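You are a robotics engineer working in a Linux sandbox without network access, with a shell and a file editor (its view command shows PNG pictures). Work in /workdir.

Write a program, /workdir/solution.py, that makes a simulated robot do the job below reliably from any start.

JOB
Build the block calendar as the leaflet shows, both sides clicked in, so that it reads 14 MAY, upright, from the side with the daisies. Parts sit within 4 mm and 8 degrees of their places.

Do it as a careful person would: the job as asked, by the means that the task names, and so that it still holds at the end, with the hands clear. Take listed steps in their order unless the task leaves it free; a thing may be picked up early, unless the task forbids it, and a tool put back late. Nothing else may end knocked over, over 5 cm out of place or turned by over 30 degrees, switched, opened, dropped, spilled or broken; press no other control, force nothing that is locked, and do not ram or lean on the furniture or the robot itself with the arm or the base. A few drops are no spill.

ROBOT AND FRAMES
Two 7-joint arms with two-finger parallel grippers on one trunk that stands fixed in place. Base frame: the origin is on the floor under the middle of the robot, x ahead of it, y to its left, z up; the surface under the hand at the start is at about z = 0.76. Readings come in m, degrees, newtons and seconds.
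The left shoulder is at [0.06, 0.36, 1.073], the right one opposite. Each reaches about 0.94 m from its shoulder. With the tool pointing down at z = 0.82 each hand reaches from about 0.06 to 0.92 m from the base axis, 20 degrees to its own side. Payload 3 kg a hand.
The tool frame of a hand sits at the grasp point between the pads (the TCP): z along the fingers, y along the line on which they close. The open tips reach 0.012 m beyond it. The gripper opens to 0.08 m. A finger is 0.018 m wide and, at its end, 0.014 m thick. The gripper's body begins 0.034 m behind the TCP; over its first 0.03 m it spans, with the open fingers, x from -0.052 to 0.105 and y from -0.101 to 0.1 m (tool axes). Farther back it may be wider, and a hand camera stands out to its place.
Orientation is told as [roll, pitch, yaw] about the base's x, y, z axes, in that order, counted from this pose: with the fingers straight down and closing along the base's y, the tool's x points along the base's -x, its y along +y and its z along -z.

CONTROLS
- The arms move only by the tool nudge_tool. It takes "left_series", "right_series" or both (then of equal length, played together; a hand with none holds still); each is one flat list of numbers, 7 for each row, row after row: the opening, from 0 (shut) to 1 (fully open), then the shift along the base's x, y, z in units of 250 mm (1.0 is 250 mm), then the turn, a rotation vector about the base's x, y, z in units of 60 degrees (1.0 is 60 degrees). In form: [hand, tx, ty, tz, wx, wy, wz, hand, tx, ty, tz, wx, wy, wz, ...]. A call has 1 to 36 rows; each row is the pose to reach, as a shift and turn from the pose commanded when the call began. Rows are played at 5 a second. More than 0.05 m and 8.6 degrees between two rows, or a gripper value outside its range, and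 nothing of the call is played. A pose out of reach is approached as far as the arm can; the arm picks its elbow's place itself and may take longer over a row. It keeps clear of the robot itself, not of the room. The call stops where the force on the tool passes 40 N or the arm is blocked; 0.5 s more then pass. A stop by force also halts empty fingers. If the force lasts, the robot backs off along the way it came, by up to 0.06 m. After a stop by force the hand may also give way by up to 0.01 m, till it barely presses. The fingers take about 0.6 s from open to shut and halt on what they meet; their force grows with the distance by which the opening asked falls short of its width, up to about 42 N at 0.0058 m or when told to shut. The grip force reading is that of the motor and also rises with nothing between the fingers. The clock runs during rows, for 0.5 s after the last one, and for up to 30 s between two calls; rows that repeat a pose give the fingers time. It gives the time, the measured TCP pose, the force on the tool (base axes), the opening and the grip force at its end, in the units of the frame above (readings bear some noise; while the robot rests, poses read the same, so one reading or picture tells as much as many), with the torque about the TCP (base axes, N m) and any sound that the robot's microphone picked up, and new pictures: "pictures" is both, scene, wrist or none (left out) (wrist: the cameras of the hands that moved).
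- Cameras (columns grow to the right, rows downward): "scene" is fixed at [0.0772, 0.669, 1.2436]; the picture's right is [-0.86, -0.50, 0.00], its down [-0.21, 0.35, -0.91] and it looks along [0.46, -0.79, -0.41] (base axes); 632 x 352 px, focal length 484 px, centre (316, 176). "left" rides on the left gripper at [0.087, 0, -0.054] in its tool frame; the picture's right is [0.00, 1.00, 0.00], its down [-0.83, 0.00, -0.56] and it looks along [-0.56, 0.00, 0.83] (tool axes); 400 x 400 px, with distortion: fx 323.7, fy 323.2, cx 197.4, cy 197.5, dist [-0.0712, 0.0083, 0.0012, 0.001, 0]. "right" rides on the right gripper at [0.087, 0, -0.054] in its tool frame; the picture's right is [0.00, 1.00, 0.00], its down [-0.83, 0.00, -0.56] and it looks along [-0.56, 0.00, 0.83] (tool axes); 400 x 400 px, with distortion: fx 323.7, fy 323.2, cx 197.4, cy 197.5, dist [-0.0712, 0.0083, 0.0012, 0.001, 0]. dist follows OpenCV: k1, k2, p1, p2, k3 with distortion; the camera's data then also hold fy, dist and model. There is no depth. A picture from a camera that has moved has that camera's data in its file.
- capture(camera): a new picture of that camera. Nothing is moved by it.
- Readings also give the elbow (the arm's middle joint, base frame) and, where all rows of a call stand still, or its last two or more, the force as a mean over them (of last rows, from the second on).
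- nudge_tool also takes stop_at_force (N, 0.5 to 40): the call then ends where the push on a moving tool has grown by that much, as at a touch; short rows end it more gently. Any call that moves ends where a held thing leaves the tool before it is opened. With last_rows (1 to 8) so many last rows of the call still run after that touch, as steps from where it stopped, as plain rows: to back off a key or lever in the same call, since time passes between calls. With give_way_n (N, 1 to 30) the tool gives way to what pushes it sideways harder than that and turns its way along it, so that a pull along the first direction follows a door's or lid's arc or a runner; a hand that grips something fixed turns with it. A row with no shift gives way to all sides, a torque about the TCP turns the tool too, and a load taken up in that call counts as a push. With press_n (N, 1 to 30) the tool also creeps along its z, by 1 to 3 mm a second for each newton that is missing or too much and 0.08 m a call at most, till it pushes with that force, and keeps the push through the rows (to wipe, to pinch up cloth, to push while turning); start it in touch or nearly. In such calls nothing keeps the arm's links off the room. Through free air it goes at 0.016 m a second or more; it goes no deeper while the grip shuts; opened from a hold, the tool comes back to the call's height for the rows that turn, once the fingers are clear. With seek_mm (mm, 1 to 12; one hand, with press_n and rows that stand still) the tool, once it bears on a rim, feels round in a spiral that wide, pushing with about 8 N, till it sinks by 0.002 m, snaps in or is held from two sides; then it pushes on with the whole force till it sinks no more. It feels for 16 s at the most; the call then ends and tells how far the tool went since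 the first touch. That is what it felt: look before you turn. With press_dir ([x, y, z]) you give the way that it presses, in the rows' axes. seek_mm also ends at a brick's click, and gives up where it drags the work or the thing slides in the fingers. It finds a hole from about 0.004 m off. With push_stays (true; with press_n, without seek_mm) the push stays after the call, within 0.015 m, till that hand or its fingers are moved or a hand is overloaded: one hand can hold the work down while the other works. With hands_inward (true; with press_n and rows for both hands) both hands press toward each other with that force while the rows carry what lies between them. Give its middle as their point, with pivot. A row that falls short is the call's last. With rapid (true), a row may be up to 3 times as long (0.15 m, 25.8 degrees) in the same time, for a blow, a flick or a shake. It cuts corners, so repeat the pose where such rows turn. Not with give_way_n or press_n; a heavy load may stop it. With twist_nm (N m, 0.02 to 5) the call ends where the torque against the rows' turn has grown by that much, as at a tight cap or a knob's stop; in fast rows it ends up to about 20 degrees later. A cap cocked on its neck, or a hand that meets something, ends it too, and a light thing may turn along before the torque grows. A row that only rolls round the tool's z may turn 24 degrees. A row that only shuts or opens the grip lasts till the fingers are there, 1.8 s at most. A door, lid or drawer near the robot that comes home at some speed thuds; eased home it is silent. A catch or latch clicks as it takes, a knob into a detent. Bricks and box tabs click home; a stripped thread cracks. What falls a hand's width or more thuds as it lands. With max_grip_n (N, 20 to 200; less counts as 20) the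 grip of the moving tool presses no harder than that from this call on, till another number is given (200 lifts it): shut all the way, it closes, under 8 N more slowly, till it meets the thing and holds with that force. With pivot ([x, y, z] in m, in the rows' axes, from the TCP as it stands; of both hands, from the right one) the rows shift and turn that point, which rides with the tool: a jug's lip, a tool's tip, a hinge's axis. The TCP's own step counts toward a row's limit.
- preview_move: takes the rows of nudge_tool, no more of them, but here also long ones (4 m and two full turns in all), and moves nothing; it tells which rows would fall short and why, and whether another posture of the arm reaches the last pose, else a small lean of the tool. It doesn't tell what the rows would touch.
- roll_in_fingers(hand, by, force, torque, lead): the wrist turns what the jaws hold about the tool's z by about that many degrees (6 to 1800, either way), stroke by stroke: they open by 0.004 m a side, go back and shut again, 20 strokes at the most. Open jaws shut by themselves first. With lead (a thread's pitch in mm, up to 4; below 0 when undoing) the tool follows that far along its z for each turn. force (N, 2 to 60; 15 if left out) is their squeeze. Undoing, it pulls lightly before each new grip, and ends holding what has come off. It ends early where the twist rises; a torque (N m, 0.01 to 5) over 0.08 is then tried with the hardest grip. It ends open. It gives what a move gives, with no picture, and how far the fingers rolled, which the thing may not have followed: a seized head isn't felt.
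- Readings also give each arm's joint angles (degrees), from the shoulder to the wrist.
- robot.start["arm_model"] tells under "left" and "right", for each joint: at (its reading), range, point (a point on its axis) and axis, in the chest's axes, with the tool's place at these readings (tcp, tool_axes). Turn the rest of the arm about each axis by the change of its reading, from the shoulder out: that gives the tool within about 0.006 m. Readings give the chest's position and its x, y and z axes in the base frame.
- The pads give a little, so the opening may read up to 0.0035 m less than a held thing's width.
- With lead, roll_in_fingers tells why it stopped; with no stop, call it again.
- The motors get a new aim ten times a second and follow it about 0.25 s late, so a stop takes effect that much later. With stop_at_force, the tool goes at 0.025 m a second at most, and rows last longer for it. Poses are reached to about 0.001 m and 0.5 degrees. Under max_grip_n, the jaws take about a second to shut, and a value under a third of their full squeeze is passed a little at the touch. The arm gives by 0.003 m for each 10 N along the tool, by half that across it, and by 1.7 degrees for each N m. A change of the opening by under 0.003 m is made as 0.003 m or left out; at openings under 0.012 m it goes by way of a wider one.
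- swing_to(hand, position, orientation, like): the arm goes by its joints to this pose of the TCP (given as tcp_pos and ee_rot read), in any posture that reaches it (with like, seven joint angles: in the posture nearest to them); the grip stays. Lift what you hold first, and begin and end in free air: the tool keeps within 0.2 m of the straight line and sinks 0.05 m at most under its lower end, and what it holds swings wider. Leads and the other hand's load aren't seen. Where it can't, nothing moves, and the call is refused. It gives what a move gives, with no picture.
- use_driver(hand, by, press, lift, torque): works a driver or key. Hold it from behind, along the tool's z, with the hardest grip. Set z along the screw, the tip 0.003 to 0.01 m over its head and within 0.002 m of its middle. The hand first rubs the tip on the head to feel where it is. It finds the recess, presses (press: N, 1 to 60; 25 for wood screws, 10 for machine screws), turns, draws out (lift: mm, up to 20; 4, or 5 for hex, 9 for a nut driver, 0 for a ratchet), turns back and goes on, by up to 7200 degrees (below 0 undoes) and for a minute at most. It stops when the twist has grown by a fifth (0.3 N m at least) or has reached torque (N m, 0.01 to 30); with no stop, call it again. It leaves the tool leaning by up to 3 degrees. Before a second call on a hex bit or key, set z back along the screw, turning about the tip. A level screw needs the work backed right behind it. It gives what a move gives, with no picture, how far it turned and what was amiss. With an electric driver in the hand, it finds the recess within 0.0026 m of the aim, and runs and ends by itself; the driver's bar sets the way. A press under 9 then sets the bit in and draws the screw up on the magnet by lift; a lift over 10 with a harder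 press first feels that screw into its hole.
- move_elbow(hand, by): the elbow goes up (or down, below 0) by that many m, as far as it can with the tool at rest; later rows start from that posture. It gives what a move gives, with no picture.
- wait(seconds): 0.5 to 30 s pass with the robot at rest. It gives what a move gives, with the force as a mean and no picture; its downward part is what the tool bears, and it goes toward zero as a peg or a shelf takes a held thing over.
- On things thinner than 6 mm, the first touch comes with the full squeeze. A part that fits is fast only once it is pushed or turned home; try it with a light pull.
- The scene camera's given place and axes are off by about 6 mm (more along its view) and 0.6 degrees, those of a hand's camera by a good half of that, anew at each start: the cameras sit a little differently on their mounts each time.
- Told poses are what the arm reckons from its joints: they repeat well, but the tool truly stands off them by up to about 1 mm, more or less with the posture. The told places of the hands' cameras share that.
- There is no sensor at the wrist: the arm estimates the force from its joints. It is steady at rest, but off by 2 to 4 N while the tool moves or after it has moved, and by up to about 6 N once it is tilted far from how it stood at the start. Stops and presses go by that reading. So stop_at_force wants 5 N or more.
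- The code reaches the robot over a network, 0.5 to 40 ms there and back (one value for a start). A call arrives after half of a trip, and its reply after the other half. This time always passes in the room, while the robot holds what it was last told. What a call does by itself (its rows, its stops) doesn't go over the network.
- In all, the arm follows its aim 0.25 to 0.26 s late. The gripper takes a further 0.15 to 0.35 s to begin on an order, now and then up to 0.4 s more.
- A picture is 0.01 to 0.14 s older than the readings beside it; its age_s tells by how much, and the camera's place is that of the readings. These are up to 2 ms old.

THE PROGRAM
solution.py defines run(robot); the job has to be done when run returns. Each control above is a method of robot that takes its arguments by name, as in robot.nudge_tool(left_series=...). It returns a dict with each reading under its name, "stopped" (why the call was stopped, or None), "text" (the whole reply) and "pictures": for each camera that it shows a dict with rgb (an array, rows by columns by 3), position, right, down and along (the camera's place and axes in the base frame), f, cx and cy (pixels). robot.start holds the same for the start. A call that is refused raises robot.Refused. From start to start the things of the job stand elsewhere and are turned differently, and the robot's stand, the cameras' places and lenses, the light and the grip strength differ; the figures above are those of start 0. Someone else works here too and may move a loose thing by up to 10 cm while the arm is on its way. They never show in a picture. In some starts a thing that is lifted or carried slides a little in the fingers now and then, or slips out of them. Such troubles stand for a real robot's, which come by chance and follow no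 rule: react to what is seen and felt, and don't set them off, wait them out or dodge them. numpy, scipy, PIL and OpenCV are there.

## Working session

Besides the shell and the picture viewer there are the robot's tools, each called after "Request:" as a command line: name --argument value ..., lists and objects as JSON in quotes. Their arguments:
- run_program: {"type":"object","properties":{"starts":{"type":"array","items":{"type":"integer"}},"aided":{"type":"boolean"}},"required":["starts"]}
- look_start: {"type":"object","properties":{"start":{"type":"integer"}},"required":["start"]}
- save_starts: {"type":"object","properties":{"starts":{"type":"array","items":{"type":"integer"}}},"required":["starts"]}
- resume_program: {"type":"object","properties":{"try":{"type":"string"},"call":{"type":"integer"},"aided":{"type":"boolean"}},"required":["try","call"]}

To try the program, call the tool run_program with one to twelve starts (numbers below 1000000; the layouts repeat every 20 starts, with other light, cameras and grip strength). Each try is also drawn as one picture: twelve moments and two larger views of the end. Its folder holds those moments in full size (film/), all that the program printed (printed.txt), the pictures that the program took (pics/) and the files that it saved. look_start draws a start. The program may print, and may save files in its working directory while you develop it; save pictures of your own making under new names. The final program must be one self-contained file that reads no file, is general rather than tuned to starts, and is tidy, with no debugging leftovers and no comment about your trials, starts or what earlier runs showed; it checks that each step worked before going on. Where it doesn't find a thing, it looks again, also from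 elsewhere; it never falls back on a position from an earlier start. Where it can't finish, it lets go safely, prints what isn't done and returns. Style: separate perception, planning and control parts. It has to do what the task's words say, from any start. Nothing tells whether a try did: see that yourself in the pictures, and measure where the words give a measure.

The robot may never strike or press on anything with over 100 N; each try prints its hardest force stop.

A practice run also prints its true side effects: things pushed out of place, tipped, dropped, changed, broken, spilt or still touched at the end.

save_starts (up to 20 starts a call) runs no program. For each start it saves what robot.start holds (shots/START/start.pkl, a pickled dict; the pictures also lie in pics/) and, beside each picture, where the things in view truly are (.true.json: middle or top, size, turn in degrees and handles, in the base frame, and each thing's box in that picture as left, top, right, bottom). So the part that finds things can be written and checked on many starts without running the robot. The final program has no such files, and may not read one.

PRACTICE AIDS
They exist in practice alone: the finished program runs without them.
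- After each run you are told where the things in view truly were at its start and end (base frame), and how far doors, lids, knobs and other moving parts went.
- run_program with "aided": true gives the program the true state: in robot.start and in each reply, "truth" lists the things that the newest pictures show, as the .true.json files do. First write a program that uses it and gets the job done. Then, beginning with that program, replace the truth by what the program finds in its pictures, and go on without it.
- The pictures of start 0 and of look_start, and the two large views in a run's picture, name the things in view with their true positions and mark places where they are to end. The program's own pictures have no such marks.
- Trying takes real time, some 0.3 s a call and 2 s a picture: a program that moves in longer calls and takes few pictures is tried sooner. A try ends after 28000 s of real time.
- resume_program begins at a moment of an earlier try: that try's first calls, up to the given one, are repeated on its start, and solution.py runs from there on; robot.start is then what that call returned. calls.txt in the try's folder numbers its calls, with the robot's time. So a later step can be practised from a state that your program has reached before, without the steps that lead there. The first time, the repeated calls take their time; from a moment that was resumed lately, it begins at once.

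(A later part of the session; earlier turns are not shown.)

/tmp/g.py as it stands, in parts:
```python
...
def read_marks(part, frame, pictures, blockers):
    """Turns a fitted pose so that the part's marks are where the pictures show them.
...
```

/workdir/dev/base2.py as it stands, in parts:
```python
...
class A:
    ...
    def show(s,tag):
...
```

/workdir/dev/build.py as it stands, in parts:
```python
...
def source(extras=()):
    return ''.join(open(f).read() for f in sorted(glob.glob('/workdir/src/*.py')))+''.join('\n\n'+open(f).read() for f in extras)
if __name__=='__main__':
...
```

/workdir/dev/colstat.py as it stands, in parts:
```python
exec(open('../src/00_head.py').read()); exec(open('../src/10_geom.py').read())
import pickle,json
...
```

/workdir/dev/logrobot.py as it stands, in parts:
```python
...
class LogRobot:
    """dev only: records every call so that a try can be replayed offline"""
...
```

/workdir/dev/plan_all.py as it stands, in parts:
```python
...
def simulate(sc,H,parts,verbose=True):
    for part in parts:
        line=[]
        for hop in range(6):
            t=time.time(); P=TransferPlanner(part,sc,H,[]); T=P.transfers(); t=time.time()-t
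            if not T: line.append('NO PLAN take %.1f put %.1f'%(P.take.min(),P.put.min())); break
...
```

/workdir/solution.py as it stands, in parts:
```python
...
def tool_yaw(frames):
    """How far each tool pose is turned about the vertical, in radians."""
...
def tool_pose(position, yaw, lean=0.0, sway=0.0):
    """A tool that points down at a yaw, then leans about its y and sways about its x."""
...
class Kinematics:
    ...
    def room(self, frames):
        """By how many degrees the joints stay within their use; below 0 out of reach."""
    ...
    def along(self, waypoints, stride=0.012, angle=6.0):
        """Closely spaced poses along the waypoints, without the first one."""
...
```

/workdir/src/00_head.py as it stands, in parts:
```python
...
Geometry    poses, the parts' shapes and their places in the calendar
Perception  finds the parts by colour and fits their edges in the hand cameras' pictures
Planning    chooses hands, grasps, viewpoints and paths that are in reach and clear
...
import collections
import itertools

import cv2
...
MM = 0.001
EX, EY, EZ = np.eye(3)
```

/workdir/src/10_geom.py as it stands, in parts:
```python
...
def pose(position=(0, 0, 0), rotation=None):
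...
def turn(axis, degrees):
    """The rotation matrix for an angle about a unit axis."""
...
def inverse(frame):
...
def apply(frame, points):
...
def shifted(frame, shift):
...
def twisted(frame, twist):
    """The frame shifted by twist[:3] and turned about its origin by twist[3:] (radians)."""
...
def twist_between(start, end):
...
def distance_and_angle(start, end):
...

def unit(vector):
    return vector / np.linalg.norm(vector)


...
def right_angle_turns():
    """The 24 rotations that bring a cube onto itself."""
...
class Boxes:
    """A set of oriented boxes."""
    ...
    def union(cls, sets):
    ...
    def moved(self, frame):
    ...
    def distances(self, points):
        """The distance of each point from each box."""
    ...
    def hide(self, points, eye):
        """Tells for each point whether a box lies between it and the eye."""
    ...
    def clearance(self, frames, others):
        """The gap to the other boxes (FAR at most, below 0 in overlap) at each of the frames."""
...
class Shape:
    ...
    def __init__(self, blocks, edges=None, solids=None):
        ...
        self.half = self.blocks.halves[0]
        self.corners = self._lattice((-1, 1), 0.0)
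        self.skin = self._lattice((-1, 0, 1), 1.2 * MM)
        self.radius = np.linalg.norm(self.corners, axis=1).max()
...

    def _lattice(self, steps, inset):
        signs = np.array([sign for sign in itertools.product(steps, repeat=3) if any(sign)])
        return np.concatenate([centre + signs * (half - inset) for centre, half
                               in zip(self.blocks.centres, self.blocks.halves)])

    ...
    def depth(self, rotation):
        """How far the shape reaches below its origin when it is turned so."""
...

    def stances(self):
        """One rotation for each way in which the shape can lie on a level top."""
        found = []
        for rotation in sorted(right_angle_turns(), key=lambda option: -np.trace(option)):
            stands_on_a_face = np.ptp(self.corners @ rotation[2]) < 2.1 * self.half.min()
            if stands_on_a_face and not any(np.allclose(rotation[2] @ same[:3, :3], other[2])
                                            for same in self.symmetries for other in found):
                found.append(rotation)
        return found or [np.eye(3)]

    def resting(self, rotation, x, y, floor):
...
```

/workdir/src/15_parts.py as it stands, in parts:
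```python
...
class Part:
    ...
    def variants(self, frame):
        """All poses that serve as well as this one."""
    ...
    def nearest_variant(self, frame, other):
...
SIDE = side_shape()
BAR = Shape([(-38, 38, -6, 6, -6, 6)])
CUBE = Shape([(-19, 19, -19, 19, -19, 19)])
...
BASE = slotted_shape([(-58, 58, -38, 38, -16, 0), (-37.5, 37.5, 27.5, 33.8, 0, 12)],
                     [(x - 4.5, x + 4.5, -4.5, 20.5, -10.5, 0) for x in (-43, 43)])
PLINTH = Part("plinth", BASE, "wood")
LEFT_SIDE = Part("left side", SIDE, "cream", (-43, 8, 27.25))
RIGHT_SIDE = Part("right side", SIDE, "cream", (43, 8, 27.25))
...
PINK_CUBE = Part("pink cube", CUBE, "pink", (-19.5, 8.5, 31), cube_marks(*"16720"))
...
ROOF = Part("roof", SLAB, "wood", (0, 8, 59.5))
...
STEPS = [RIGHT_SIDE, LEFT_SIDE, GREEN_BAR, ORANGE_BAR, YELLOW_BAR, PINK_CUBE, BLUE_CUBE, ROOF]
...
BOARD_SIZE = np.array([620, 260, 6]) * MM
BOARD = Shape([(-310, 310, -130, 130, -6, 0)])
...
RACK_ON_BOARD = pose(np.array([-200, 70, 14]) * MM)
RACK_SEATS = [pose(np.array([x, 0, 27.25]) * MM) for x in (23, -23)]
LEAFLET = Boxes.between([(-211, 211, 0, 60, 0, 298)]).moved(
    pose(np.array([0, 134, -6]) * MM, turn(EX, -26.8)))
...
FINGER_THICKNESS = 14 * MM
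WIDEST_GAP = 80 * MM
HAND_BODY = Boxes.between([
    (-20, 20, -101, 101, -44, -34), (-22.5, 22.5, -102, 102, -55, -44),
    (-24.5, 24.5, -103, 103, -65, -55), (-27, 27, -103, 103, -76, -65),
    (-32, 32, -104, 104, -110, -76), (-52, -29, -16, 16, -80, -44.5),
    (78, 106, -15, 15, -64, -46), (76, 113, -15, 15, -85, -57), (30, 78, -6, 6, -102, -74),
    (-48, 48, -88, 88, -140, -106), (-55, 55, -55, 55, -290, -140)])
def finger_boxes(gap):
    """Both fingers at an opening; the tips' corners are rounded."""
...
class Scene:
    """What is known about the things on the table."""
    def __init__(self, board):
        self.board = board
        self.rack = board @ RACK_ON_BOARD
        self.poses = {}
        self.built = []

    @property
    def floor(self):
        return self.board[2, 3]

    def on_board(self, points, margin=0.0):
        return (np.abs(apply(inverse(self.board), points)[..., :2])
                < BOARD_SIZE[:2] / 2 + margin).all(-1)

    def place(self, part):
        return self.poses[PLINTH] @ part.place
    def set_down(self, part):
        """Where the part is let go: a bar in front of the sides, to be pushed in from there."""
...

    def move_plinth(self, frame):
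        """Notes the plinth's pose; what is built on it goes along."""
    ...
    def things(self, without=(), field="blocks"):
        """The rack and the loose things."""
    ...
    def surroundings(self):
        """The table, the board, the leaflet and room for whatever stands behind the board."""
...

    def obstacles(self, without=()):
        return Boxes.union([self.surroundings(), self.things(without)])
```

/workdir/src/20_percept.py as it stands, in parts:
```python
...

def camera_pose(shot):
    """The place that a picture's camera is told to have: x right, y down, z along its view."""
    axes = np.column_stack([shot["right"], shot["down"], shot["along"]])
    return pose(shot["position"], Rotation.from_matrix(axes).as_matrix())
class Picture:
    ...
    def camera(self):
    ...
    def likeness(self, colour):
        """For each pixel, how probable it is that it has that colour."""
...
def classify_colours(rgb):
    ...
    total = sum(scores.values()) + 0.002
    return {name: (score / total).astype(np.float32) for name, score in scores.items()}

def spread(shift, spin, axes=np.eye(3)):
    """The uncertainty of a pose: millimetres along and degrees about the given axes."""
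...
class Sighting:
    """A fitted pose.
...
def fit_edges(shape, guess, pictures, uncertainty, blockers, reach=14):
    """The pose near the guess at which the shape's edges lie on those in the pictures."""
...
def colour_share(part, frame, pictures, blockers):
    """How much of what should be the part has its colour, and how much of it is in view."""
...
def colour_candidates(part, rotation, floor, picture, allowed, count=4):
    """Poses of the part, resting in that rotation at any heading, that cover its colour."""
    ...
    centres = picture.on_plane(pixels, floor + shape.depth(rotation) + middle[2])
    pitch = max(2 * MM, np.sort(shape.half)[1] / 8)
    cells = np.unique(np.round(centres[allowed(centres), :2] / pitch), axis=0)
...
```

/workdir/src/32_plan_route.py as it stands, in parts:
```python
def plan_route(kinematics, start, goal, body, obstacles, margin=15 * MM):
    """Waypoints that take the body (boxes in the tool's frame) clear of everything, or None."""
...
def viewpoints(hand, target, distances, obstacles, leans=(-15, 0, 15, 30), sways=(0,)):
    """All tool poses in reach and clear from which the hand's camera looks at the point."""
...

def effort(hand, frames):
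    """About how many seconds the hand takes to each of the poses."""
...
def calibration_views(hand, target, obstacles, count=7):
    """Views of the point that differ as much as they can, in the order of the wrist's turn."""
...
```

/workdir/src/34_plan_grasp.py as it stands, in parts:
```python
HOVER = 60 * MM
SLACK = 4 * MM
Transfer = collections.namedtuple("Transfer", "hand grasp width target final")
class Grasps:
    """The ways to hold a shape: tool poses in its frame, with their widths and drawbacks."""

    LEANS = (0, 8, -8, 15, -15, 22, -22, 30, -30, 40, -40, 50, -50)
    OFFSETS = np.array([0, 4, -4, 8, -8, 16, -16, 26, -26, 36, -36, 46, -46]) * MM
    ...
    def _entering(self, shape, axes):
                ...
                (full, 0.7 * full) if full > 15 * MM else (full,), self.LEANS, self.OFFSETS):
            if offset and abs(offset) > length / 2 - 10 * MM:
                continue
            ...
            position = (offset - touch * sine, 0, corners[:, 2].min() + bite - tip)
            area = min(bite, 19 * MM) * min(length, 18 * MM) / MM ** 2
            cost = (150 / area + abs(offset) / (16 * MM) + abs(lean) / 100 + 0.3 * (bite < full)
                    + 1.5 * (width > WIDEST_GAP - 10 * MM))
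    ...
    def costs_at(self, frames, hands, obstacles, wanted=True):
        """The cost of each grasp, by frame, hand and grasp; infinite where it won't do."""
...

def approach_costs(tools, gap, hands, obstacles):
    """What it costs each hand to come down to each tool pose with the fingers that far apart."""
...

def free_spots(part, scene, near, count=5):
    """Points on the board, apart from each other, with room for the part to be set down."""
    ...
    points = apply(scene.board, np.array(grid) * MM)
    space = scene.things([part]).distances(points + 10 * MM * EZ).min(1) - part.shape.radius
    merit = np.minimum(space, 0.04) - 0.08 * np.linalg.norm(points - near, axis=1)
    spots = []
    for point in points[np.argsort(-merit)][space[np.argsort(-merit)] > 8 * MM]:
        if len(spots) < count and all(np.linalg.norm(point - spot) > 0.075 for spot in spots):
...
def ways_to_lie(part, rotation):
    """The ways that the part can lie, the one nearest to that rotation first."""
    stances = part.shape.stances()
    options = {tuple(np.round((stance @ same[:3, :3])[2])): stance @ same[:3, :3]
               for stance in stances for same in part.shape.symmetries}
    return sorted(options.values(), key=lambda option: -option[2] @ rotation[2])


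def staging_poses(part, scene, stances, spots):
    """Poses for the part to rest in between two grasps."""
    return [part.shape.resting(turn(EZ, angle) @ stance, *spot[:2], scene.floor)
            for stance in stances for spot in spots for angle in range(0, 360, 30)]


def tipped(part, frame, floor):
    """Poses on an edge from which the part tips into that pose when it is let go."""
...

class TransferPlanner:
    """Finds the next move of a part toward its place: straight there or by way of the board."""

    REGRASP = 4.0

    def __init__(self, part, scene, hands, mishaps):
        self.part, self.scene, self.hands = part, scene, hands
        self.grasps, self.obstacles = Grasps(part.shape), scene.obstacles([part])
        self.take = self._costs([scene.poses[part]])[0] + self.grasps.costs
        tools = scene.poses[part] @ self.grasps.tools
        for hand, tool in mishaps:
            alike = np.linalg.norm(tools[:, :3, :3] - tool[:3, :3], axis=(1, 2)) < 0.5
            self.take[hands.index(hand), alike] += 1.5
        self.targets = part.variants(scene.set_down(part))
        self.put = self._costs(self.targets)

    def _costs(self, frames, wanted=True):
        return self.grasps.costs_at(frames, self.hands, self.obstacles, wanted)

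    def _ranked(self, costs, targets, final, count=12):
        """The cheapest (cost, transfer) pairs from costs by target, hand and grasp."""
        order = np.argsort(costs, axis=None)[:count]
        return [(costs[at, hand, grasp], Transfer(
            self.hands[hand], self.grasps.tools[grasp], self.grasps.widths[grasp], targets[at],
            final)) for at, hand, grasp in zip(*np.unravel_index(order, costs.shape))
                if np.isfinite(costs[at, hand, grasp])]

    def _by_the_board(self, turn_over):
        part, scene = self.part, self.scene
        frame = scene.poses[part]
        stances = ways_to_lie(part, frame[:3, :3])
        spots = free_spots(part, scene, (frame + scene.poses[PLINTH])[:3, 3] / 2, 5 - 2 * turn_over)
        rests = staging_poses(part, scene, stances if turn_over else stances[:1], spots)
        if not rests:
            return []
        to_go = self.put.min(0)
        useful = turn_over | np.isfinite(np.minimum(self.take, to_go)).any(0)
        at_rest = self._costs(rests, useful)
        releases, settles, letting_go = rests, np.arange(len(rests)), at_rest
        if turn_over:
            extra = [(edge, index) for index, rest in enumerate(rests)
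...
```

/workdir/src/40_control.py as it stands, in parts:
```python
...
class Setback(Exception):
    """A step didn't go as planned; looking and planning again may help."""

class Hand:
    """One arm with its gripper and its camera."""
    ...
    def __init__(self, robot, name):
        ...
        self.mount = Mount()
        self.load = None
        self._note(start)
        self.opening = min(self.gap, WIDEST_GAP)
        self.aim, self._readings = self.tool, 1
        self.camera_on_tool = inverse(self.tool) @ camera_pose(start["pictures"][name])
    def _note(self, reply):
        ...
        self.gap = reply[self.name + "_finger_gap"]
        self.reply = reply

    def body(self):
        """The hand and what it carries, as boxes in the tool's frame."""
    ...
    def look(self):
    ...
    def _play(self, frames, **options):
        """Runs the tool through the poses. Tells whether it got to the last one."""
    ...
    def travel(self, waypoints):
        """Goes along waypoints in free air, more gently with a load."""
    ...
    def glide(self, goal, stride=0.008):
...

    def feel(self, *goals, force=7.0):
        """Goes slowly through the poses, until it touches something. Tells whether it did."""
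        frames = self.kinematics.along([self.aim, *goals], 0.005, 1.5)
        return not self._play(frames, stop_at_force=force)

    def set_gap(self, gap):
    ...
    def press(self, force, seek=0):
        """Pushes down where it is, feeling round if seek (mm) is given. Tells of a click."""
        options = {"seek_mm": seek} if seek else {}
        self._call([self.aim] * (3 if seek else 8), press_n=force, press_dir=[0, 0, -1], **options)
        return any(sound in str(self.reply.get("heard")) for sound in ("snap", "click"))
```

View /workdir/dev/m.png

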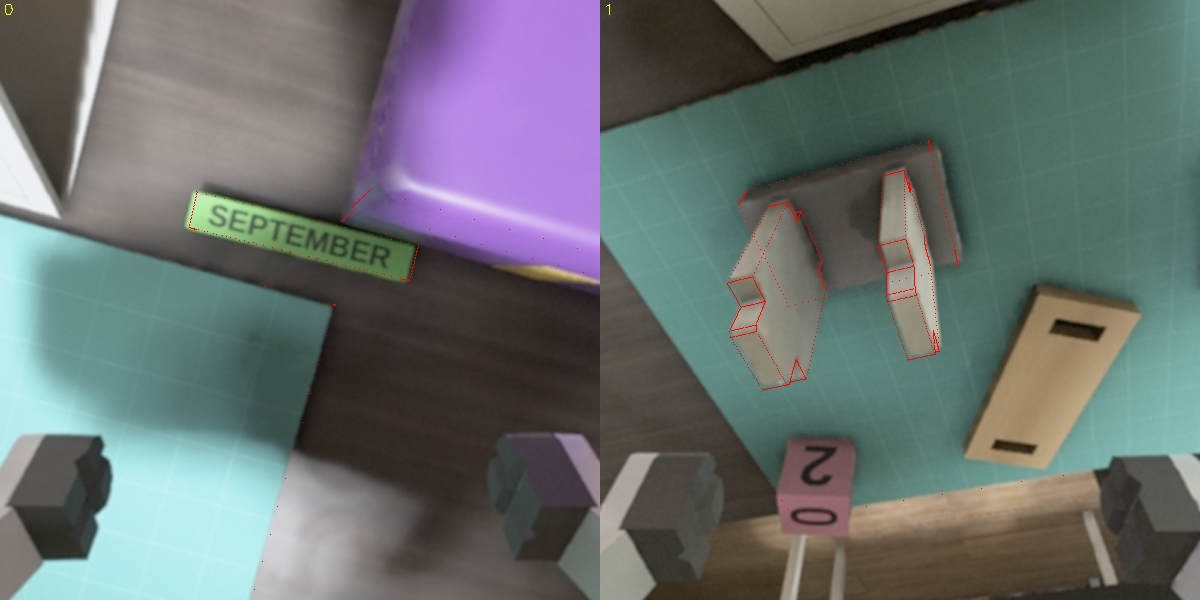

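```bash
cd /workdir; python3 - <<'EOF'
def sub(p,a,b):
    p='/workdir/src/'+p; s=open(p).read(); assert a in s,(p,a); open(p,'w').write(s.replace(a,b))
sub('10_geom.py','''        self.corners = self._lattice((-1, 1), 0.0)
        self.skin = self._lattice((-1, 0, 1), 1.2 * MM)''','''        self.corners = self._lattice((-1, 1), 0.0)
        self.skin = self._lattice((-1, -0.5, 0, 0.5, 1), 2 * MM)''')
sub('10_geom.py','''        signs = np.array([sign for sign in itertools.product(steps, repeat=3) if any(sign)])
''','''        signs = np.array([sign for sign in itertools.product(steps, repeat=3)
                          if np.abs(sign).max() == 1])
''')
sub('10_geom.py','''    def stances(self):
        """One rotation for each way in which the shape can lie on a level top."""
        found = []
        for rotation in sorted(right_angle_turns(), key=lambda option: -np.trace(option)):
            stands_on_a_face = np.ptp(self.corners @ rotation[2]) < 2.1 * self.half.min()
            if stands_on_a_face and not any(np.allclose(rotation[2] @ same[:3, :3], other[2])
                                            for same in self.symmetries for other in found):
                found.append(rotation)
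        return found or [np.eye(3)]
''','''    @property
    def stance(self):
        """A rotation in which the shape lies flat."""
        return turn(EY, 90) if self.half[0] < self.half[2] else np.eye(3)
''')
sub('10_geom.py','''def unit(vector):''','''def levelled(rotation):
    """The rotation, tilted by the least that sets one of its axes upright."""
    axis = np.argmax(np.abs(rotation[2]))
    up = rotation[:, axis] * np.sign(rotation[2, axis])
    return Rotation.align_vectors([EZ], [up])[0].as_matrix() @ rotation


def unit(vector):''')
sub('15_parts.py','''        self.built = []
''','''        self.built = []
        self.read = set()
''')
sub('15_parts.py','''    def place(self, part):''','''    def settled(self, part, frame):
        """The nearest pose in which the part rests level on what may be under it."""
        rotation = levelled(frame[:3, :3])
        heights = [self.floor - BOARD_SIZE[2] * (not self.on_board(frame[:3, 3]))]
        if PLINTH in self.poses and part is not PLINTH and self.over_plinth(frame[:3, 3]):
            heights = list(self.poses[PLINTH][2, 3] + np.array([0, 12, 54.5]) * MM)
        centres = [height + part.shape.depth(rotation) for height in heights]
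        if part.shape is SIDE and abs(rotation[2, 2]) > 0.5:
            centres = [(self.rack @ RACK_SEATS[0])[2, 3], self.place(part)[2, 3]]
            centres = [centres[bool(self.over_plinth(frame[:3, 3]))]]
        return pose((*frame[:2, 3], min(centres, key=lambda z: abs(z - frame[2, 3]))), rotation)

    def over_plinth(self, points):
        return (np.abs(apply(inverse(self.poses[PLINTH]), points)[..., :2]) < BASE.half[:2]).all(-1)

    def misplacement(self, part):
        """How far the part is off its place: a twist in the calendar's axes."""
        local = inverse(self.poses[PLINTH]) @ self.poses[part]
        return twist_between(part.nearest_variant(part.place, local), local)

    def place(self, part):''')
sub('15_parts.py','''    def obstacles(self, without=()):
        return Boxes.union([self.surroundings(), self.things(without)])
''','''    def obstacles(self, without=()):
        return Boxes.union([self.surroundings(), self.things(without)])

    def calendar_before(self, part):
        """The room that the calendar will take up when the part's turn comes."""
        return Boxes.union(other.shape.blocks.moved(self.place(other))
                           for other in STEPS[:STEPS.index(part)])
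''')
sub('20_percept.py','''    return {name: (score / total).astype(np.float32) for name, score in scores.items()}''','''    likeness = {name: (score / total).astype(np.float32) for name, score in scores.items()}
    for name, other, share in LOOKALIKES:
        likeness[name] = likeness[name] + np.float32(share * scores[other] / total)
    return likeness''')
sub('20_percept.py','''

def camera_pose(shot):''','''# What a colour may pass for where it is thin or in glare, and how much that counts.
LOOKALIKES = [("orange", "wood", 0.5), ("pink", "cream", 0.3), ("wood", "cream", 0.3),
              ("yellow", "cream", 0.25)]


def camera_pose(shot):''')
sub('20_percept.py','''    pitch = max(2 * MM, np.sort(shape.half)[1] / 8)''','''    pitch = max(2.5 * MM, np.sort(shape.half)[1] / 6)''')
sub('34_plan_grasp.py','''            if offset and abs(offset) > length / 2 - 10 * MM:''','''            if abs(offset) > max(length / 2 - 10 * MM, 4.5 * MM):''')
sub('34_plan_grasp.py','''            area = min(bite, 19 * MM) * min(length, 18 * MM) / MM ** 2
''','''            area = min(bite, 19 * MM) * min(length / 2 + 6 * MM - abs(offset), length, 18 * MM) / MM ** 2
''')
sub('34_plan_grasp.py','''(0, 8, -8, 15, -15, 22, -22, 30, -30, 40, -40, 50, -50)''','''(0, 8, -8, 15, -15, 22, -22, 30, -30, 37, -37, 44, -44, 51, -51)''')
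sub('34_plan_grasp.py','''    stances = part.shape.stances()
    options = {tuple(np.round((stance @ same[:3, :3])[2])): stance @ same[:3, :3]
               for stance in stances for same in part.shape.symmetries}
    return sorted(options.values(), key=lambda option: -option[2] @ rotation[2])
''','''    stances = [part.shape.stance @ same[:3, :3] for same in part.shape.symmetries]
    options = {tuple(np.round(stance[2])): stance for stance in stances}
    return sorted(options.values(), key=lambda option: -option[2] @ rotation[2])
''')
sub('34_plan_grasp.py','''def free_spots(part, scene, near, count=5):''','''def free_spots(part, scene, count):''')
sub('34_plan_grasp.py','''    space = scene.things([part]).distances(points + 10 * MM * EZ).min(1) - part.shape.radius
    merit = np.minimum(space, 0.04) - 0.08 * np.linalg.norm(points - near, axis=1)
''','''    space = scene.things([part]).distances(points + 10 * MM * EZ).min(1) - part.shape.radius
    near = (scene.poses[part] + scene.poses[PLINTH])[:3, 3] / 2
    merit = np.minimum(space, 0.04) - 0.08 * np.linalg.norm(points - near, axis=1)
''')
sub('34_plan_grasp.py','''def staging_poses(part, scene, stances, spots):
    """Poses for the part to rest in between two grasps."""
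    return [part.shape.resting(turn(EZ, angle) @ stance, *spot[:2], scene.floor)
            for stance in stances for spot in spots for angle in range(0, 360, 30)]
''','''def staging_poses(part, scene, turn_over=False):
    """Poses for the part to rest in between two grasps; a side may also stand in the rack."""
    stances = ways_to_lie(part, scene.poses[part][:3, :3])[:None if turn_over else 1]
    poses = [part.shape.resting(turn(EZ, angle) @ stance, *spot[:2], scene.floor)
             for spot in free_spots(part, scene, 3 if turn_over else 5)
             for stance in stances for angle in range(0, 360, 30)]
    if part.shape is SIDE:
        others = [frame[:3, 3] for other, frame in scene.poses.items() if other is not part]
        for seat in scene.rack @ np.array(RACK_SEATS):
            if np.linalg.norm(others - seat[:3, 3], axis=1).min() > 0.03:
                poses += part.variants(seat)
    return poses
''')
s=open('/workdir/src/34_plan_grasp.py').read()
s=s[:s.index('class TransferPlanner:')]+'''class TransferPlanner:
    """Finds the next move of a part toward its place: straight there or by way of the board.

    mishaps: (hand, tool pose) of earlier grasps that went wrong; others are preferred
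    """

    REGRASP = 4.0

    def __init__(self, part, scene, hands, mishaps=()):
        self.part, self.scene, self.hands, self.grasps = part, scene, hands, grasps_of(part.shape)
        self.obstacles = Boxes.union([scene.obstacles([part]), scene.calendar_before(part)])
        self.take = grasp_costs(part, scene, hands, scene.obstacles([part]))
        tools = scene.poses[part] @ self.grasps.tools
        for hand, tool in mishaps:
            alike = np.linalg.norm(tools[:, :3, :3] - tool[:3, :3], axis=(1, 2)) < 0.5
            self.take[hands.index(hand), alike] += 1.5
        self.targets = part.variants(scene.set_down(part))
        later = STEPS[STEPS.index(part):]
        in_calendar = [other for other in later if other in scene.poses
                       and scene.over_plinth(scene.poses[other][:3, 3])]
        self.put = self.grasps.costs_at(self.targets, hands, Boxes.union(
            [scene.obstacles([part] + in_calendar), scene.calendar_before(part)]))

    def onward(self):
        """The transfers that lead toward the part's place, the best one first."""
        if not np.isfinite(self.take).any() or not np.isfinite(self.put).any():
            return []
        found = self._ranked(self.take + self.put, self.targets, True)
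        if not found or found[0][0] > self.take.min() + self.put.min() + self.REGRASP + 1.5:
            found += self._by_the_board(False)
        if not found:
            found = self._by_the_board(True)
        return [transfer for _, transfer in sorted(found, key=lambda pair: pair[0])]

    def aside(self):
        """The transfers to a spot from which the part can be fetched when its turn comes."""
        return [transfer for _, transfer in self._by_the_board(False, 50.0)]

    def _costs(self, frames, wanted=True):
        return self.grasps.costs_at(frames, self.hands, self.obstacles, wanted)

    def _ranked(self, costs, targets, final, count=12):
        """The cheapest (cost, transfer) pairs from costs by target, hand and grasp."""
        order = np.argsort(costs, axis=None)[:count]
        return [(costs[at, hand, grasp], Transfer(
            self.hands[hand], self.grasps.tools[grasp], self.grasps.widths[grasp], targets[at],
            final)) for at, hand, grasp in zip(*np.unravel_index(order, costs.shape))
                if np.isfinite(costs[at, hand, grasp])]

    def _by_the_board(self, turn_over, dead_end=np.inf):
        """Works back from the place, grasp by grasp, through the poses the part can rest in."""
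        rests = staging_poses(self.part, self.scene, turn_over)
        if not rests:
            return []
        to_go = self.put.min(0)
        at_rest = self._costs(rests, turn_over | np.isfinite(np.minimum(self.take, to_go)).any(0))
        releases, settles, letting_go = rests, np.arange(len(rests)), at_rest
        edges = [(edge, index) for index, rest in enumerate(rests)
                 for edge in tipped(self.part, rest, self.scene.floor) if turn_over]
        if edges:
            frames, indices = zip(*edges)
            releases, settles = rests + list(frames), np.append(settles, indices)
            letting_go = np.concatenate([at_rest, self._costs(frames) + 0.5])
        for _ in range(5):
            onward = np.minimum((at_rest + self.grasps.costs + to_go).min((1, 2)), dead_end)
            through = letting_go + onward[settles, None, None] + self.REGRASP
            to_go = np.minimum(to_go, through.min(0))
        return self._ranked(self.take + through, releases, False)


def in_the_way(part, scene, hands):
    """A part to be set aside before this one is fitted, or None.

    That is one that lies in the calendar too early, one that the growing calendar would hem
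    in, or one that keeps the hands from this part.
    """
    later = [other for other in STEPS[STEPS.index(part) + 1:] if other in scene.poses]
    for other in reversed(later):
        if scene.over_plinth(scene.poses[other][:3, 3]) and other not in scene.built:
            return other
    for other in later:
        if other not in scene.built and other.shape is not SIDE:
            turn_come = Boxes.union([scene.obstacles(STEPS[:STEPS.index(other) + 1]),
                                     scene.calendar_before(other)])
            then = grasp_costs(other, scene, hands, turn_come).min()
            if then > 5 and grasp_costs(other, scene, hands, scene.obstacles([other])).min() < then - 2:
                return other
    if not np.isfinite(grasp_costs(part, scene, hands, scene.obstacles([part]))).any():
        for other in later:
            if np.isfinite(grasp_costs(part, scene, hands, scene.obstacles([part, other]))).any():
                return other
    return None


Push = collections.namedtuple("Push", "hand gap tool")


def push_ends(part, scene, tool):
    """Where a push starts and ends, from the tool's pose for a bar at the plinth's middle."""
    plinth = scene.poses[PLINTH]
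    corners = apply(inverse(plinth) @ scene.poses[part], BAR.corners)
    neighbour = STEPS[STEPS.index(part) - 1]
    stop = part.place[1, 3] - BAR.half[1]
    if neighbour.shape is BAR:
        stop = min(stop, apply(inverse(plinth), scene.poses[neighbour][:3, 3])[1] - 3 * BAR.half[1])
    return [plinth @ shifted(tool, (corners[:, 0].mean(), y, 0))
            for y in (corners[:, 1].min() - 3 * MM, part.place[1, 3] - BAR.half[1])]


def plan_push(part, scene, hands):
    """The best way to push a bar back into its place with the back of a finger, or None."""
    obstacles, options = scene.obstacles([part]), []
    for gap, yaw, lean in itertools.product((0.03, 0.05, 0.065, 0.08), (0, 180), Grasps.LEANS[:7]):
        tool = tool_pose((0, -gap / 2 - FINGER_THICKNESS, 15.5 * MM), yaw, lean)
        tool[0, 3] -= tool[0, 2] * 7 * MM
        start, end = push_ends(part, scene, tool)
        way = np.array([start, (start + end) / 2, end])
        costs = approach_costs(way, gap, hands, obstacles).max(0) + abs(lean) / 20
        options += [(cost + effort(hand, way[:1])[0] / 20, Push(hand, gap, tool))
                    for cost, hand in zip(costs, hands) if np.isfinite(cost)]
    return min(options, key=lambda option: option[0], default=(0, None))[1]
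'''
s=s.replace('''    neighbour = STEPS[STEPS.index(part) - 1]
    stop = part.place[1, 3] - BAR.half[1]
    if neighbour.shape is BAR:
        stop = min(stop, apply(inverse(plinth), scene.poses[neighbour][:3, 3])[1] - 3 * BAR.half[1])
''','')
s=s.replace('''def approach_costs(''','''@functools.lru_cache
def grasps_of(shape):
    return Grasps(shape)


def grasp_costs(part, scene, hands, obstacles):
    """What it costs to take the part where it is, by hand and grasp."""
    grasps = grasps_of(part.shape)
    return grasps.costs_at([scene.poses[part]], hands, obstacles)[0] + grasps.costs


def approach_costs(''')
open('/workdir/src/34_plan_grasp.py','w').write(s)
sub('00_head.py','import itertools','import functools\nimport itertools')
sub('40_control.py','''        self.load = None
''','''        self.load = None
        self.clicks = 0
        self.side = np.sign(self.kinematics.shoulder[1])
''')
sub('40_control.py','''        self.reply = reply
''','''        self.reply = reply
        self.clicks += any(sound in str(reply.get("heard")) for sound in ("snap", "click"))
''')
sub('40_control.py','''(mm) is given. Tells of a click."""''','''(mm) is given."""''')
sub('40_control.py','''        return any(sound in str(self.reply.get("heard")) for sound in ("snap", "click"))
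''','')
sub('40_control.py','''class Hand:''','''Load = collections.namedtuple("Load", "part pose width")


class Hand:''')
sub('40_control.py','''    def feel(self, *goals, force=7.0):''','''    def feel(self, *goals, force=7.0, stride=5 * MM):''')
sub('40_control.py','''[self.aim, *goals], 0.005, 1.5)''','''[self.aim, *goals], stride, 1.5)''')
sub('40_control.py','''        return not self._play(frames, stop_at_force=force)''','''        return not self._play([*frames, frames[-1]], stop_at_force=force)''')
EOF
cat > src/24_find.py <<'EOF'


SEEN = 0.5
READ = 0.2


def view_blockers(scene, without):
    return Boxes.union([scene.things(without, "solids"), LEAFLET.moved(scene.board)])


def refine(part, guess, pictures, scene, uncertainty, reach=14):
    """The part as the pictures show it near the guess."""
    blockers = view_blockers(scene, [part])
    sighting = fit_edges(part.shape, guess, pictures, uncertainty, blockers, reach)
    sighting.colour, sighting.in_view = colour_share(part, sighting.pose, pictures, blockers)
    return sighting


def track(part, guess, pictures, scene):
    """The part near the guess: at rest and level where that fits, else however it stands."""
    level = refine(part, scene.settled(part, guess), pictures, scene,
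                   spread((3, 3, 0.4), (0.3, 0.3, 4)))
    if level.support > 0.9:
        return level
    free = refine(part, guess, pictures, scene, spread(3, 6))
    return level if level.merit > free.merit - 0.08 else free


def track_calendar(pictures, scene):
    """The plinth near its known pose, fitted together with the sides that are clicked in."""
    sides = [part for part in scene.built if part.shape is SIDE]
    whole = types.SimpleNamespace(
        edges=np.concatenate([apply(part.place, part.shape.edges) for part in [PLINTH] + sides]),
        solids=Boxes.union(part.shape.solids.moved(part.place) for part in [PLINTH] + sides))
    blockers = view_blockers(scene, [PLINTH] + sides)
    sighting = fit_edges(whole, scene.settled(PLINTH, scene.poses[PLINTH]), pictures,
                         spread((3, 3, 0.5), (0.2, 0.2, 2)), blockers, 18)
    sighting.colour, in_view = colour_share(PLINTH, sighting.pose, pictures, blockers)
    sighting.in_view = max(in_view, sighting.length / 60)
    return sighting


def track_load(part, guess, picture, scene):
    """The held part. The pads keep it from all but sliding and turning between them."""
    axes = picture.tool[:3, :3]
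    near = refine(part, guess, [picture], scene, spread((1.5, 0.4, 1.5), (0.4, 2, 0.4), axes), 18)
    if near.support > 0.85:
        return near
    tries = [refine(part, twisted(guess, np.append(axes @ shift * MM, axes[:, 1] * angle)),
                    [picture], scene, spread((3, 0.4, 3), (0.4, 5, 0.4), axes), 28)
             for shift in ((0, 0, 0), (0, 0, 6), (6, 0, 0), (-6, 0, 0))
             for angle in np.radians((0, 12, -12))]
    best = max(tries, key=lambda sighting: sighting.support)
    return near if near.support > best.support - 0.08 else best


def search(part, pictures, scene):
    """The best sighting of the part lying anywhere on the board, on the plinth or close by."""
    shape, others = part.shape, scene.things([part])
    slack = max(picture.mount.slack for picture in pictures) / MM
    blockers = view_blockers(scene, [part])
    floors = [(scene.floor, lambda points: scene.within_reach(points, shape.radius))]
    if part is not PLINTH and PLINTH in scene.poses:
        floors += [(scene.poses[PLINTH][2, 3] + height * MM, scene.over_plinth)
                   for height in (0, 12)]
    sightings = []
    for picture, (floor, region) in itertools.product(pictures, floors):
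        def allowed(points):
            inside = region(points)
            inside[inside] = ~blockers.hide(points[inside], picture.camera[:3, 3])
            return inside

        for guess in colour_candidates(part, shape.stance, floor, picture, allowed):
            guess = scene.settled(part, guess)
            if shape.blocks.clearance(guess, others)[0] > -(3 + slack) * MM:
                sightings.append(refine(part, guess, pictures, scene,
                                        spread((2 + slack, 2 + slack, slack), (2, 2, 6))))
    return max(sightings, key=lambda sighting: sighting.merit, default=Sighting(np.eye(4)))
EOF
python3 - <<'EOF'
def sub(p,a,b):
    p='/workdir/src/'+p; s=open(p).read(); assert a in s,(p,a); open(p,'w').write(s.replace(a,b))
sub('00_head.py','import itertools','import itertools\nimport types')
sub('15_parts.py','''    def on_board(self, points, margin=0.0):
        return (np.abs(apply(inverse(self.board), points)[..., :2])
                < BOARD_SIZE[:2] / 2 + margin).all(-1)
''','''    def on_board(self, points):
        return (np.abs(apply(inverse(self.board), points)[..., :2]) < BOARD_SIZE[:2] / 2).all(-1)

    def within_reach(self, points, size):
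        """Tells whether a thing of that size can lie there: on the board or the table by it."""
        x, y = apply(inverse(self.board), points)[..., :2].T
        return (np.abs(x) < 0.36 + size) & (y > -0.135) & (y < 0.135 + 1.2 * size)
''')
EOF
cat > src/50_cell.py <<'EOF'


class Cell:
    """Both hands and the scene: gets a hand somewhere safely and keeps the scene up to date."""

    CLOSE_UP = (0.15, 0.19)

    def __init__(self, robot):
        self.hands = [Hand(robot, "left"), Hand(robot, "right")]
        self.first_pictures = [hand.picture(robot.start["pictures"][hand.name])
                               for hand in self.hands]
        self.scene = None
        self.active = self.hands[0]

    def other(self, hand):
        return self.hands[1 - self.hands.index(hand)]

    def obstacles(self, hand):
        return self.scene.obstacles([hand.load.part] if hand.load else [])

    def route(self, hand, goal):
        other = self.other(hand)
        obstacles = Boxes.union([self.obstacles(hand), other.body().moved(other.aim)])
        waypoints = plan_route(hand.kinematics, hand.aim, goal, hand.body(), obstacles)
        if waypoints is None:
            raise Setback(f"the {hand.name} hand has no clear way")
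        return waypoints

    def park(self, hand):
        home = tool_pose((0.42, 0.52 * hand.side, 1.05), 0)
        if distance_and_angle(hand.aim, home)[0] > 0.02:
            hand.travel(self.route(hand, home))

    def move(self, hand, goal):
        self.park(self.other(hand))
        self.active = hand
        hand.travel(self.route(hand, goal))

    def look_at(self, points, distances=CLOSE_UP, hands=None, earlier=(), without=()):
        """A picture that shows as much of the points as it can, unlike the earlier pictures."""
        scene, target, options = self.scene, np.mean(points, axis=0), []
        blockers = view_blockers(scene, without)
        for hand in hands or self.hands:
            frames = viewpoints(hand, target, distances, self.obstacles(hand))
            if hand is self.active and not earlier and aims_at(hand, target, max(distances)):
                frames = np.concatenate([frames, hand.aim[None]])
            cameras = frames @ hand.camera_on_tool
            hidden = np.array([blockers.hide(points, eye).mean() for eye in cameras[:, :3, 3]])
            costs = effort(hand, frames) + 25 * hidden + 4 * (hand is not self.active)
            for picture in earlier:
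                costs += 40 * np.maximum(cameras[:, :3, 2] @ picture.camera[:3, 2] - 0.75, 0)
            options += zip(costs, itertools.repeat(hand), frames)
        for _, hand, frame in sorted(options, key=lambda option: option[0])[:8]:
            try:
                if distance_and_angle(frame, hand.aim) > (1 * MM, 0):
                    self.move(hand, frame)
                return hand.look()
            except Setback:
                if hand.reply["stopped"]:
                    raise
        raise Setback("no hand gets a view")

    def find_board(self):
        pictures = list(self.first_pictures)
        for ahead in (0.58, 0.7, 0.47):
            for hand in self.hands:
                hand.travel([hand.aim, tool_pose((ahead, 0.2 * hand.side, 1.14), 0, 18)])
                pictures.append(hand.look())
            board = find_board(pictures)
            if board is not None:
                self.scene = Scene(board)
                return
        raise Setback("the work board isn't in sight")

    def scan(self, hand, shift=0):
        """Pictures from above of the hand's half of the board."""
        spots = [(-hand.side * along, shift, 0) for along in (0.21, 0.04)]
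        return [self.look_at(apply(self.scene.board, [spot]), (0.3, 0.34), [hand])
                for spot in spots]

    def calibrate(self, hand):
        """Finds the plinth and, from views all round it, how the hand's camera sits."""
        scene = self.scene
        for _ in range(3):
            overview = self.scan(hand)
            sighting = search(PLINTH, overview, scene)
            if sighting.merit < SEEN:
                overview = self.scan(hand, 0.04) + self.scan(self.other(hand), 0.04)
                sighting = search(PLINTH, overview, scene)
            if sighting.merit < SEEN:
                continue
            scene.poses[PLINTH] = sighting.pose
            pictures = []
            for view in calibration_views(hand, sighting.pose[:3, 3], scene.obstacles()):
                self.move(hand, view)
                pictures.append(hand.look())
            plinth = hand.mount.calibrate(pictures, scene)
            if plinth is not None:
                scene.poses[PLINTH] = plinth
                return overview
        raise Setback("the plinth isn't seen well enough")

    def survey(self):
        """Finds the board, sets up both cameras and notes where the parts lie."""
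        self.find_board()
        scene = self.scene
        for side, seat in zip((RIGHT_SIDE, LEFT_SIDE), RACK_SEATS):
            scene.poses[side] = scene.rack @ seat
        pictures = [picture for hand in self.hands for picture in self.calibrate(hand)]
        board = fit_edges(BOARD, scene.board, pictures, spread((4, 4, 0.1), (0.01, 0.01, 0.5)),
                          view_blockers(scene, []))
        floor = scene.poses[PLINTH][2, 3] - BASE.depth(np.eye(3))
        scene.move_board(pose((*board.pose[:2, 3], floor), levelled(board.pose[:3, :3])))
        self.observe(pictures)

    def observe(self, pictures, wanted=None):
        """Brings the scene up to date with the pictures. Returns the parts that they show."""
        scene, seen = self.scene, set()
        held = [hand.load.part for hand in self.hands if hand.load]
        calendar = track_calendar(pictures, scene)
        if calendar.merit > SEEN and calendar.length > 25:
            scene.move_plinth(calendar.pose)
            seen.add(PLINTH)
        for part in reversed(STEPS):
            if part in held or (part is not wanted and (part in scene.built or part.shape is SIDE)):
                continue
            if self._follow(part, pictures, part is wanted):
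                seen.add(part)
        return seen

    def _follow(self, part, pictures, wanted):
        """Looks for the part where it was, and anywhere in the pictures if it isn't there."""
        scene, sighting = self.scene, Sighting(None)
        if part in scene.poses:
            sighting = track(part, scene.poses[part], pictures, scene)
        if sighting.merit < 0.75 and not (part in scene.built and sighting.merit > SEEN):
            found = search(part, pictures, scene)
            if found.merit > max(sighting.merit + 0.1, SEEN if wanted or part not in scene.poses
                                 else 0.7):
                sighting = max(found, track(part, found.pose, pictures, scene),
                               key=lambda option: option.merit + 0.05 * (option is not found))
                scene.read.discard(part)
        if sighting.merit < SEEN:
            if wanted and part in scene.poses and sighting.in_view > 0.7 and sighting.colour < 0.25:
                scene.forget(part)
            return False
        if wanted or sighting.in_view > 0.8 or part not in scene.poses:
            scene.poses[part] = sighting.pose
        return True

    def hunt(self, part):
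        """Looks for a part whose whereabouts aren't known: nearby first, then all over."""
        rounds = [lambda: [self.active.look()]] + [
            functools.partial(self.scan, hand, shift) for shift in (0, 0.07, -0.07)
            for hand in (self.active, self.other(self.active))]
        for take_pictures in rounds:
            if part in self.observe(take_pictures(), part):
                return
        raise Setback(f"the {part.name} isn't in sight")

    def locate(self, part):
        """Looks at the part from close by until its pose, and what it reads, are sure."""
        scene, pictures = self.scene, []
        for _ in range(5):
            if part not in scene.poses:
                self.hunt(part)
                pictures = []
            before = scene.poses[part]
            picture = self.look_at(apply(before, part.shape.corners), earlier=pictures,
                                   without=[part])
            pictures.append(picture)
            if part not in self.observe([picture], part):
                if len(pictures) > 2:
                    scene.forget(part)
            elif distance_and_angle(before, scene.poses[part])[0] > 0.02:
                pictures = []
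            elif self.reads(part, pictures):
                return
        raise Setback(f"the {part.name} isn't seen well enough")

    def reads(self, part, pictures):
        """Sets the part's pose by its marks. Tells whether it is known which face is which."""
        scene = self.scene
        if part.marks:
            frame, lead = read_marks(part, scene.poses[part], pictures, view_blockers(scene, [part]))
            if lead > READ:
                scene.poses[part] = frame
                scene.read.add(part)
        return not part.marks or part in scene.read

    def locate_calendar(self):
        """Looks at the calendar, and for it if it has been moved."""
        scene, pictures = self.scene, []
        for attempt in range(4):
            pictures.append(self.look_at(apply(scene.poses[PLINTH], BASE.corners), (0.2, 0.3),
                                         earlier=pictures, without=[PLINTH] + scene.built))
            if PLINTH in self.observe(pictures[-1:]):
                return
            lone = Scene(scene.board)
            sighting = search(PLINTH, pictures[-1:], lone)
            if sighting.merit > 0.35:
                scene.move_plinth(sighting.pose)
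        raise Setback("the calendar isn't seen well enough")
EOF
cat > src/60_job.py <<'EOF'


# ======================================================================================
# Job
# ======================================================================================

class Builder:
    """Does the leaflet's steps in order, and takes up again whatever didn't come off."""

    ROUNDS = 60
    SETBACKS = 12
    TOLERANCE = (2.5 * MM, 4.0)

    def __init__(self, robot):
        self.cell = Cell(robot)
        self.clicked = set()
        self.mishaps = collections.defaultdict(list)
        self.setbacks = collections.Counter()

    @property
    def scene(self):
        return self.cell.scene

    def missing(self):
        return [part for part in STEPS if self.scene is None or part not in self.scene.built]

    def build(self):
        self.cell.survey()
        for _ in range(self.ROUNDS):
            part = next(iter(self.missing()), None)
            try:
                if part is not None:
                    self.advance(part)
                elif self.inspect():
                    return
            except Setback as setback:
                print(f"Trying again: {setback}.")
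                self.setbacks[part] += 1
                if self.setbacks[part] > self.SETBACKS:
                    raise
                self.free_hands()
        raise Setback("it takes too many goes")

    def sits(self, part):
        twist = self.scene.misplacement(part)
        return (np.linalg.norm(twist[:3]) < self.TOLERANCE[0]
                and np.degrees(np.linalg.norm(twist[3:])) < self.TOLERANCE[1]
                and (part.shape is not SIDE or part in self.clicked))

    def ready_to_push(self, part):
        """Tells whether a bar lies on the plinth, the right way round and in line with its place."""
        x, y, z, *spin = self.scene.misplacement(part)
        inside = part.place[1, 3] + y > -17 * MM
        return (part.shape is BAR and y < 0 and abs(z) < 2 * MM
                and abs(x) < (2.5 if inside else 0.9) * MM and part.place[1, 3] + y > -34 * MM
                and np.degrees(np.linalg.norm(spin)) < (20 if inside else 5))

    def advance(self, part):
        """Looks at the part and does the one thing that brings it nearer to its place."""
        cell, scene = self.cell, self.scene
        cell.locate(part)
        if self.sits(part):
            scene.built.append(part)
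            print(f"The {part.name} is in its place.")
        elif self.ready_to_push(part):
            self.push(part)
        elif (other := in_the_way(part, scene, cell.hands)) is not None:
            cell.locate(other)
            self.transfer(other, self.planner(other).aside())
        else:
            self.transfer(part, self.planner(part).onward())

    def planner(self, part):
        return TransferPlanner(part, self.scene, self.cell.hands, self.mishaps[part])

    def transfer(self, part, options):
        if not options:
            raise Setback(f"there is no way to move the {part.name}")
        hand, grasp, width, target, final = options[0]
        attempt = (hand, self.scene.poses[part] @ grasp)
        try:
            self.pick(hand, part, grasp, width)
            self.put(hand, target, final)
        except Setback:
            self.mishaps[part].append(attempt)
            raise

    def pick(self, hand, part, grasp, width):
        cell, scene = self.cell, self.scene
        planned = scene.poses[part]
        cell.move(hand, shifted(planned @ grasp, HOVER * EZ))
        picture = hand.look()
        if part not in cell.observe([picture], part):
            raise Setback(f"the {part.name} isn't where it was")
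        cell.reads(part, [picture])
        distance, angle = distance_and_angle(planned, scene.poses[part])
        if distance > 8 * MM or angle > 8:
            raise Setback(f"the {part.name} isn't where it was")
        tool = scene.poses[part] @ grasp
        gap = widest_gap(tool, width, scene.obstacles([part]))
        if gap is None:
            raise Setback(f"there is no room for the fingers at the {part.name}")

        hand.set_gap(gap)
        if hand.feel(shifted(tool, 0.75 * HOVER * EZ), tool):
            hand.rise()
            raise Setback(f"the hand touched something above the {part.name}")
        hand.set_gap(0)
        if not -3.5 * MM < hand.gap - width < 1.5 * MM:
            hand.set_gap(max(gap, hand.gap + SLACK))
            hand.rise()
            raise Setback(f"the fingers didn't close on the {part.name}")
        hand.load = Load(part, inverse(grasp), width)
        hand.rise()
        self.check_hold(hand)

    def check_hold(self, hand):
        if hand.gap < hand.load.width - 4 * MM:
            raise Setback(f"the {hand.load.part.name} slipped out")

    def measure_load(self, hand, at_calendar):
        """Sees how the part sits in the fingers and, in the same picture, where the calendar is."""
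        cell, scene, part = self.cell, self.scene, hand.load.part
        self.check_hold(hand)
        picture = hand.look()
        sighting = track_load(part, picture.tool @ hand.load.pose, picture, scene)
        if sighting.support < SEEN:
            raise Setback(f"the {part.name} doesn't sit in the fingers as it should")
        hand.load = hand.load._replace(pose=inverse(picture.tool) @ sighting.pose)
        scene.poses[part] = sighting.pose
        if PLINTH not in cell.observe([picture]) and at_calendar:
            cell.calendar_lost = True
            raise Setback("the calendar isn't where it was")

    def destination(self, part, planned):
        """The pose in which to let the part go in the calendar, as the calendar now stands."""
        scene = self.scene
        target = part.nearest_variant(scene.set_down(part), planned)
        if part.shape is CUBE:
            shift = -0.3 * MM if part is PINK_CUBE else (scene.misplacement(PINK_CUBE)[0] - 1 * MM) / 2
            target = shifted(target, scene.poses[PLINTH][:3, 0] * shift)
        return target

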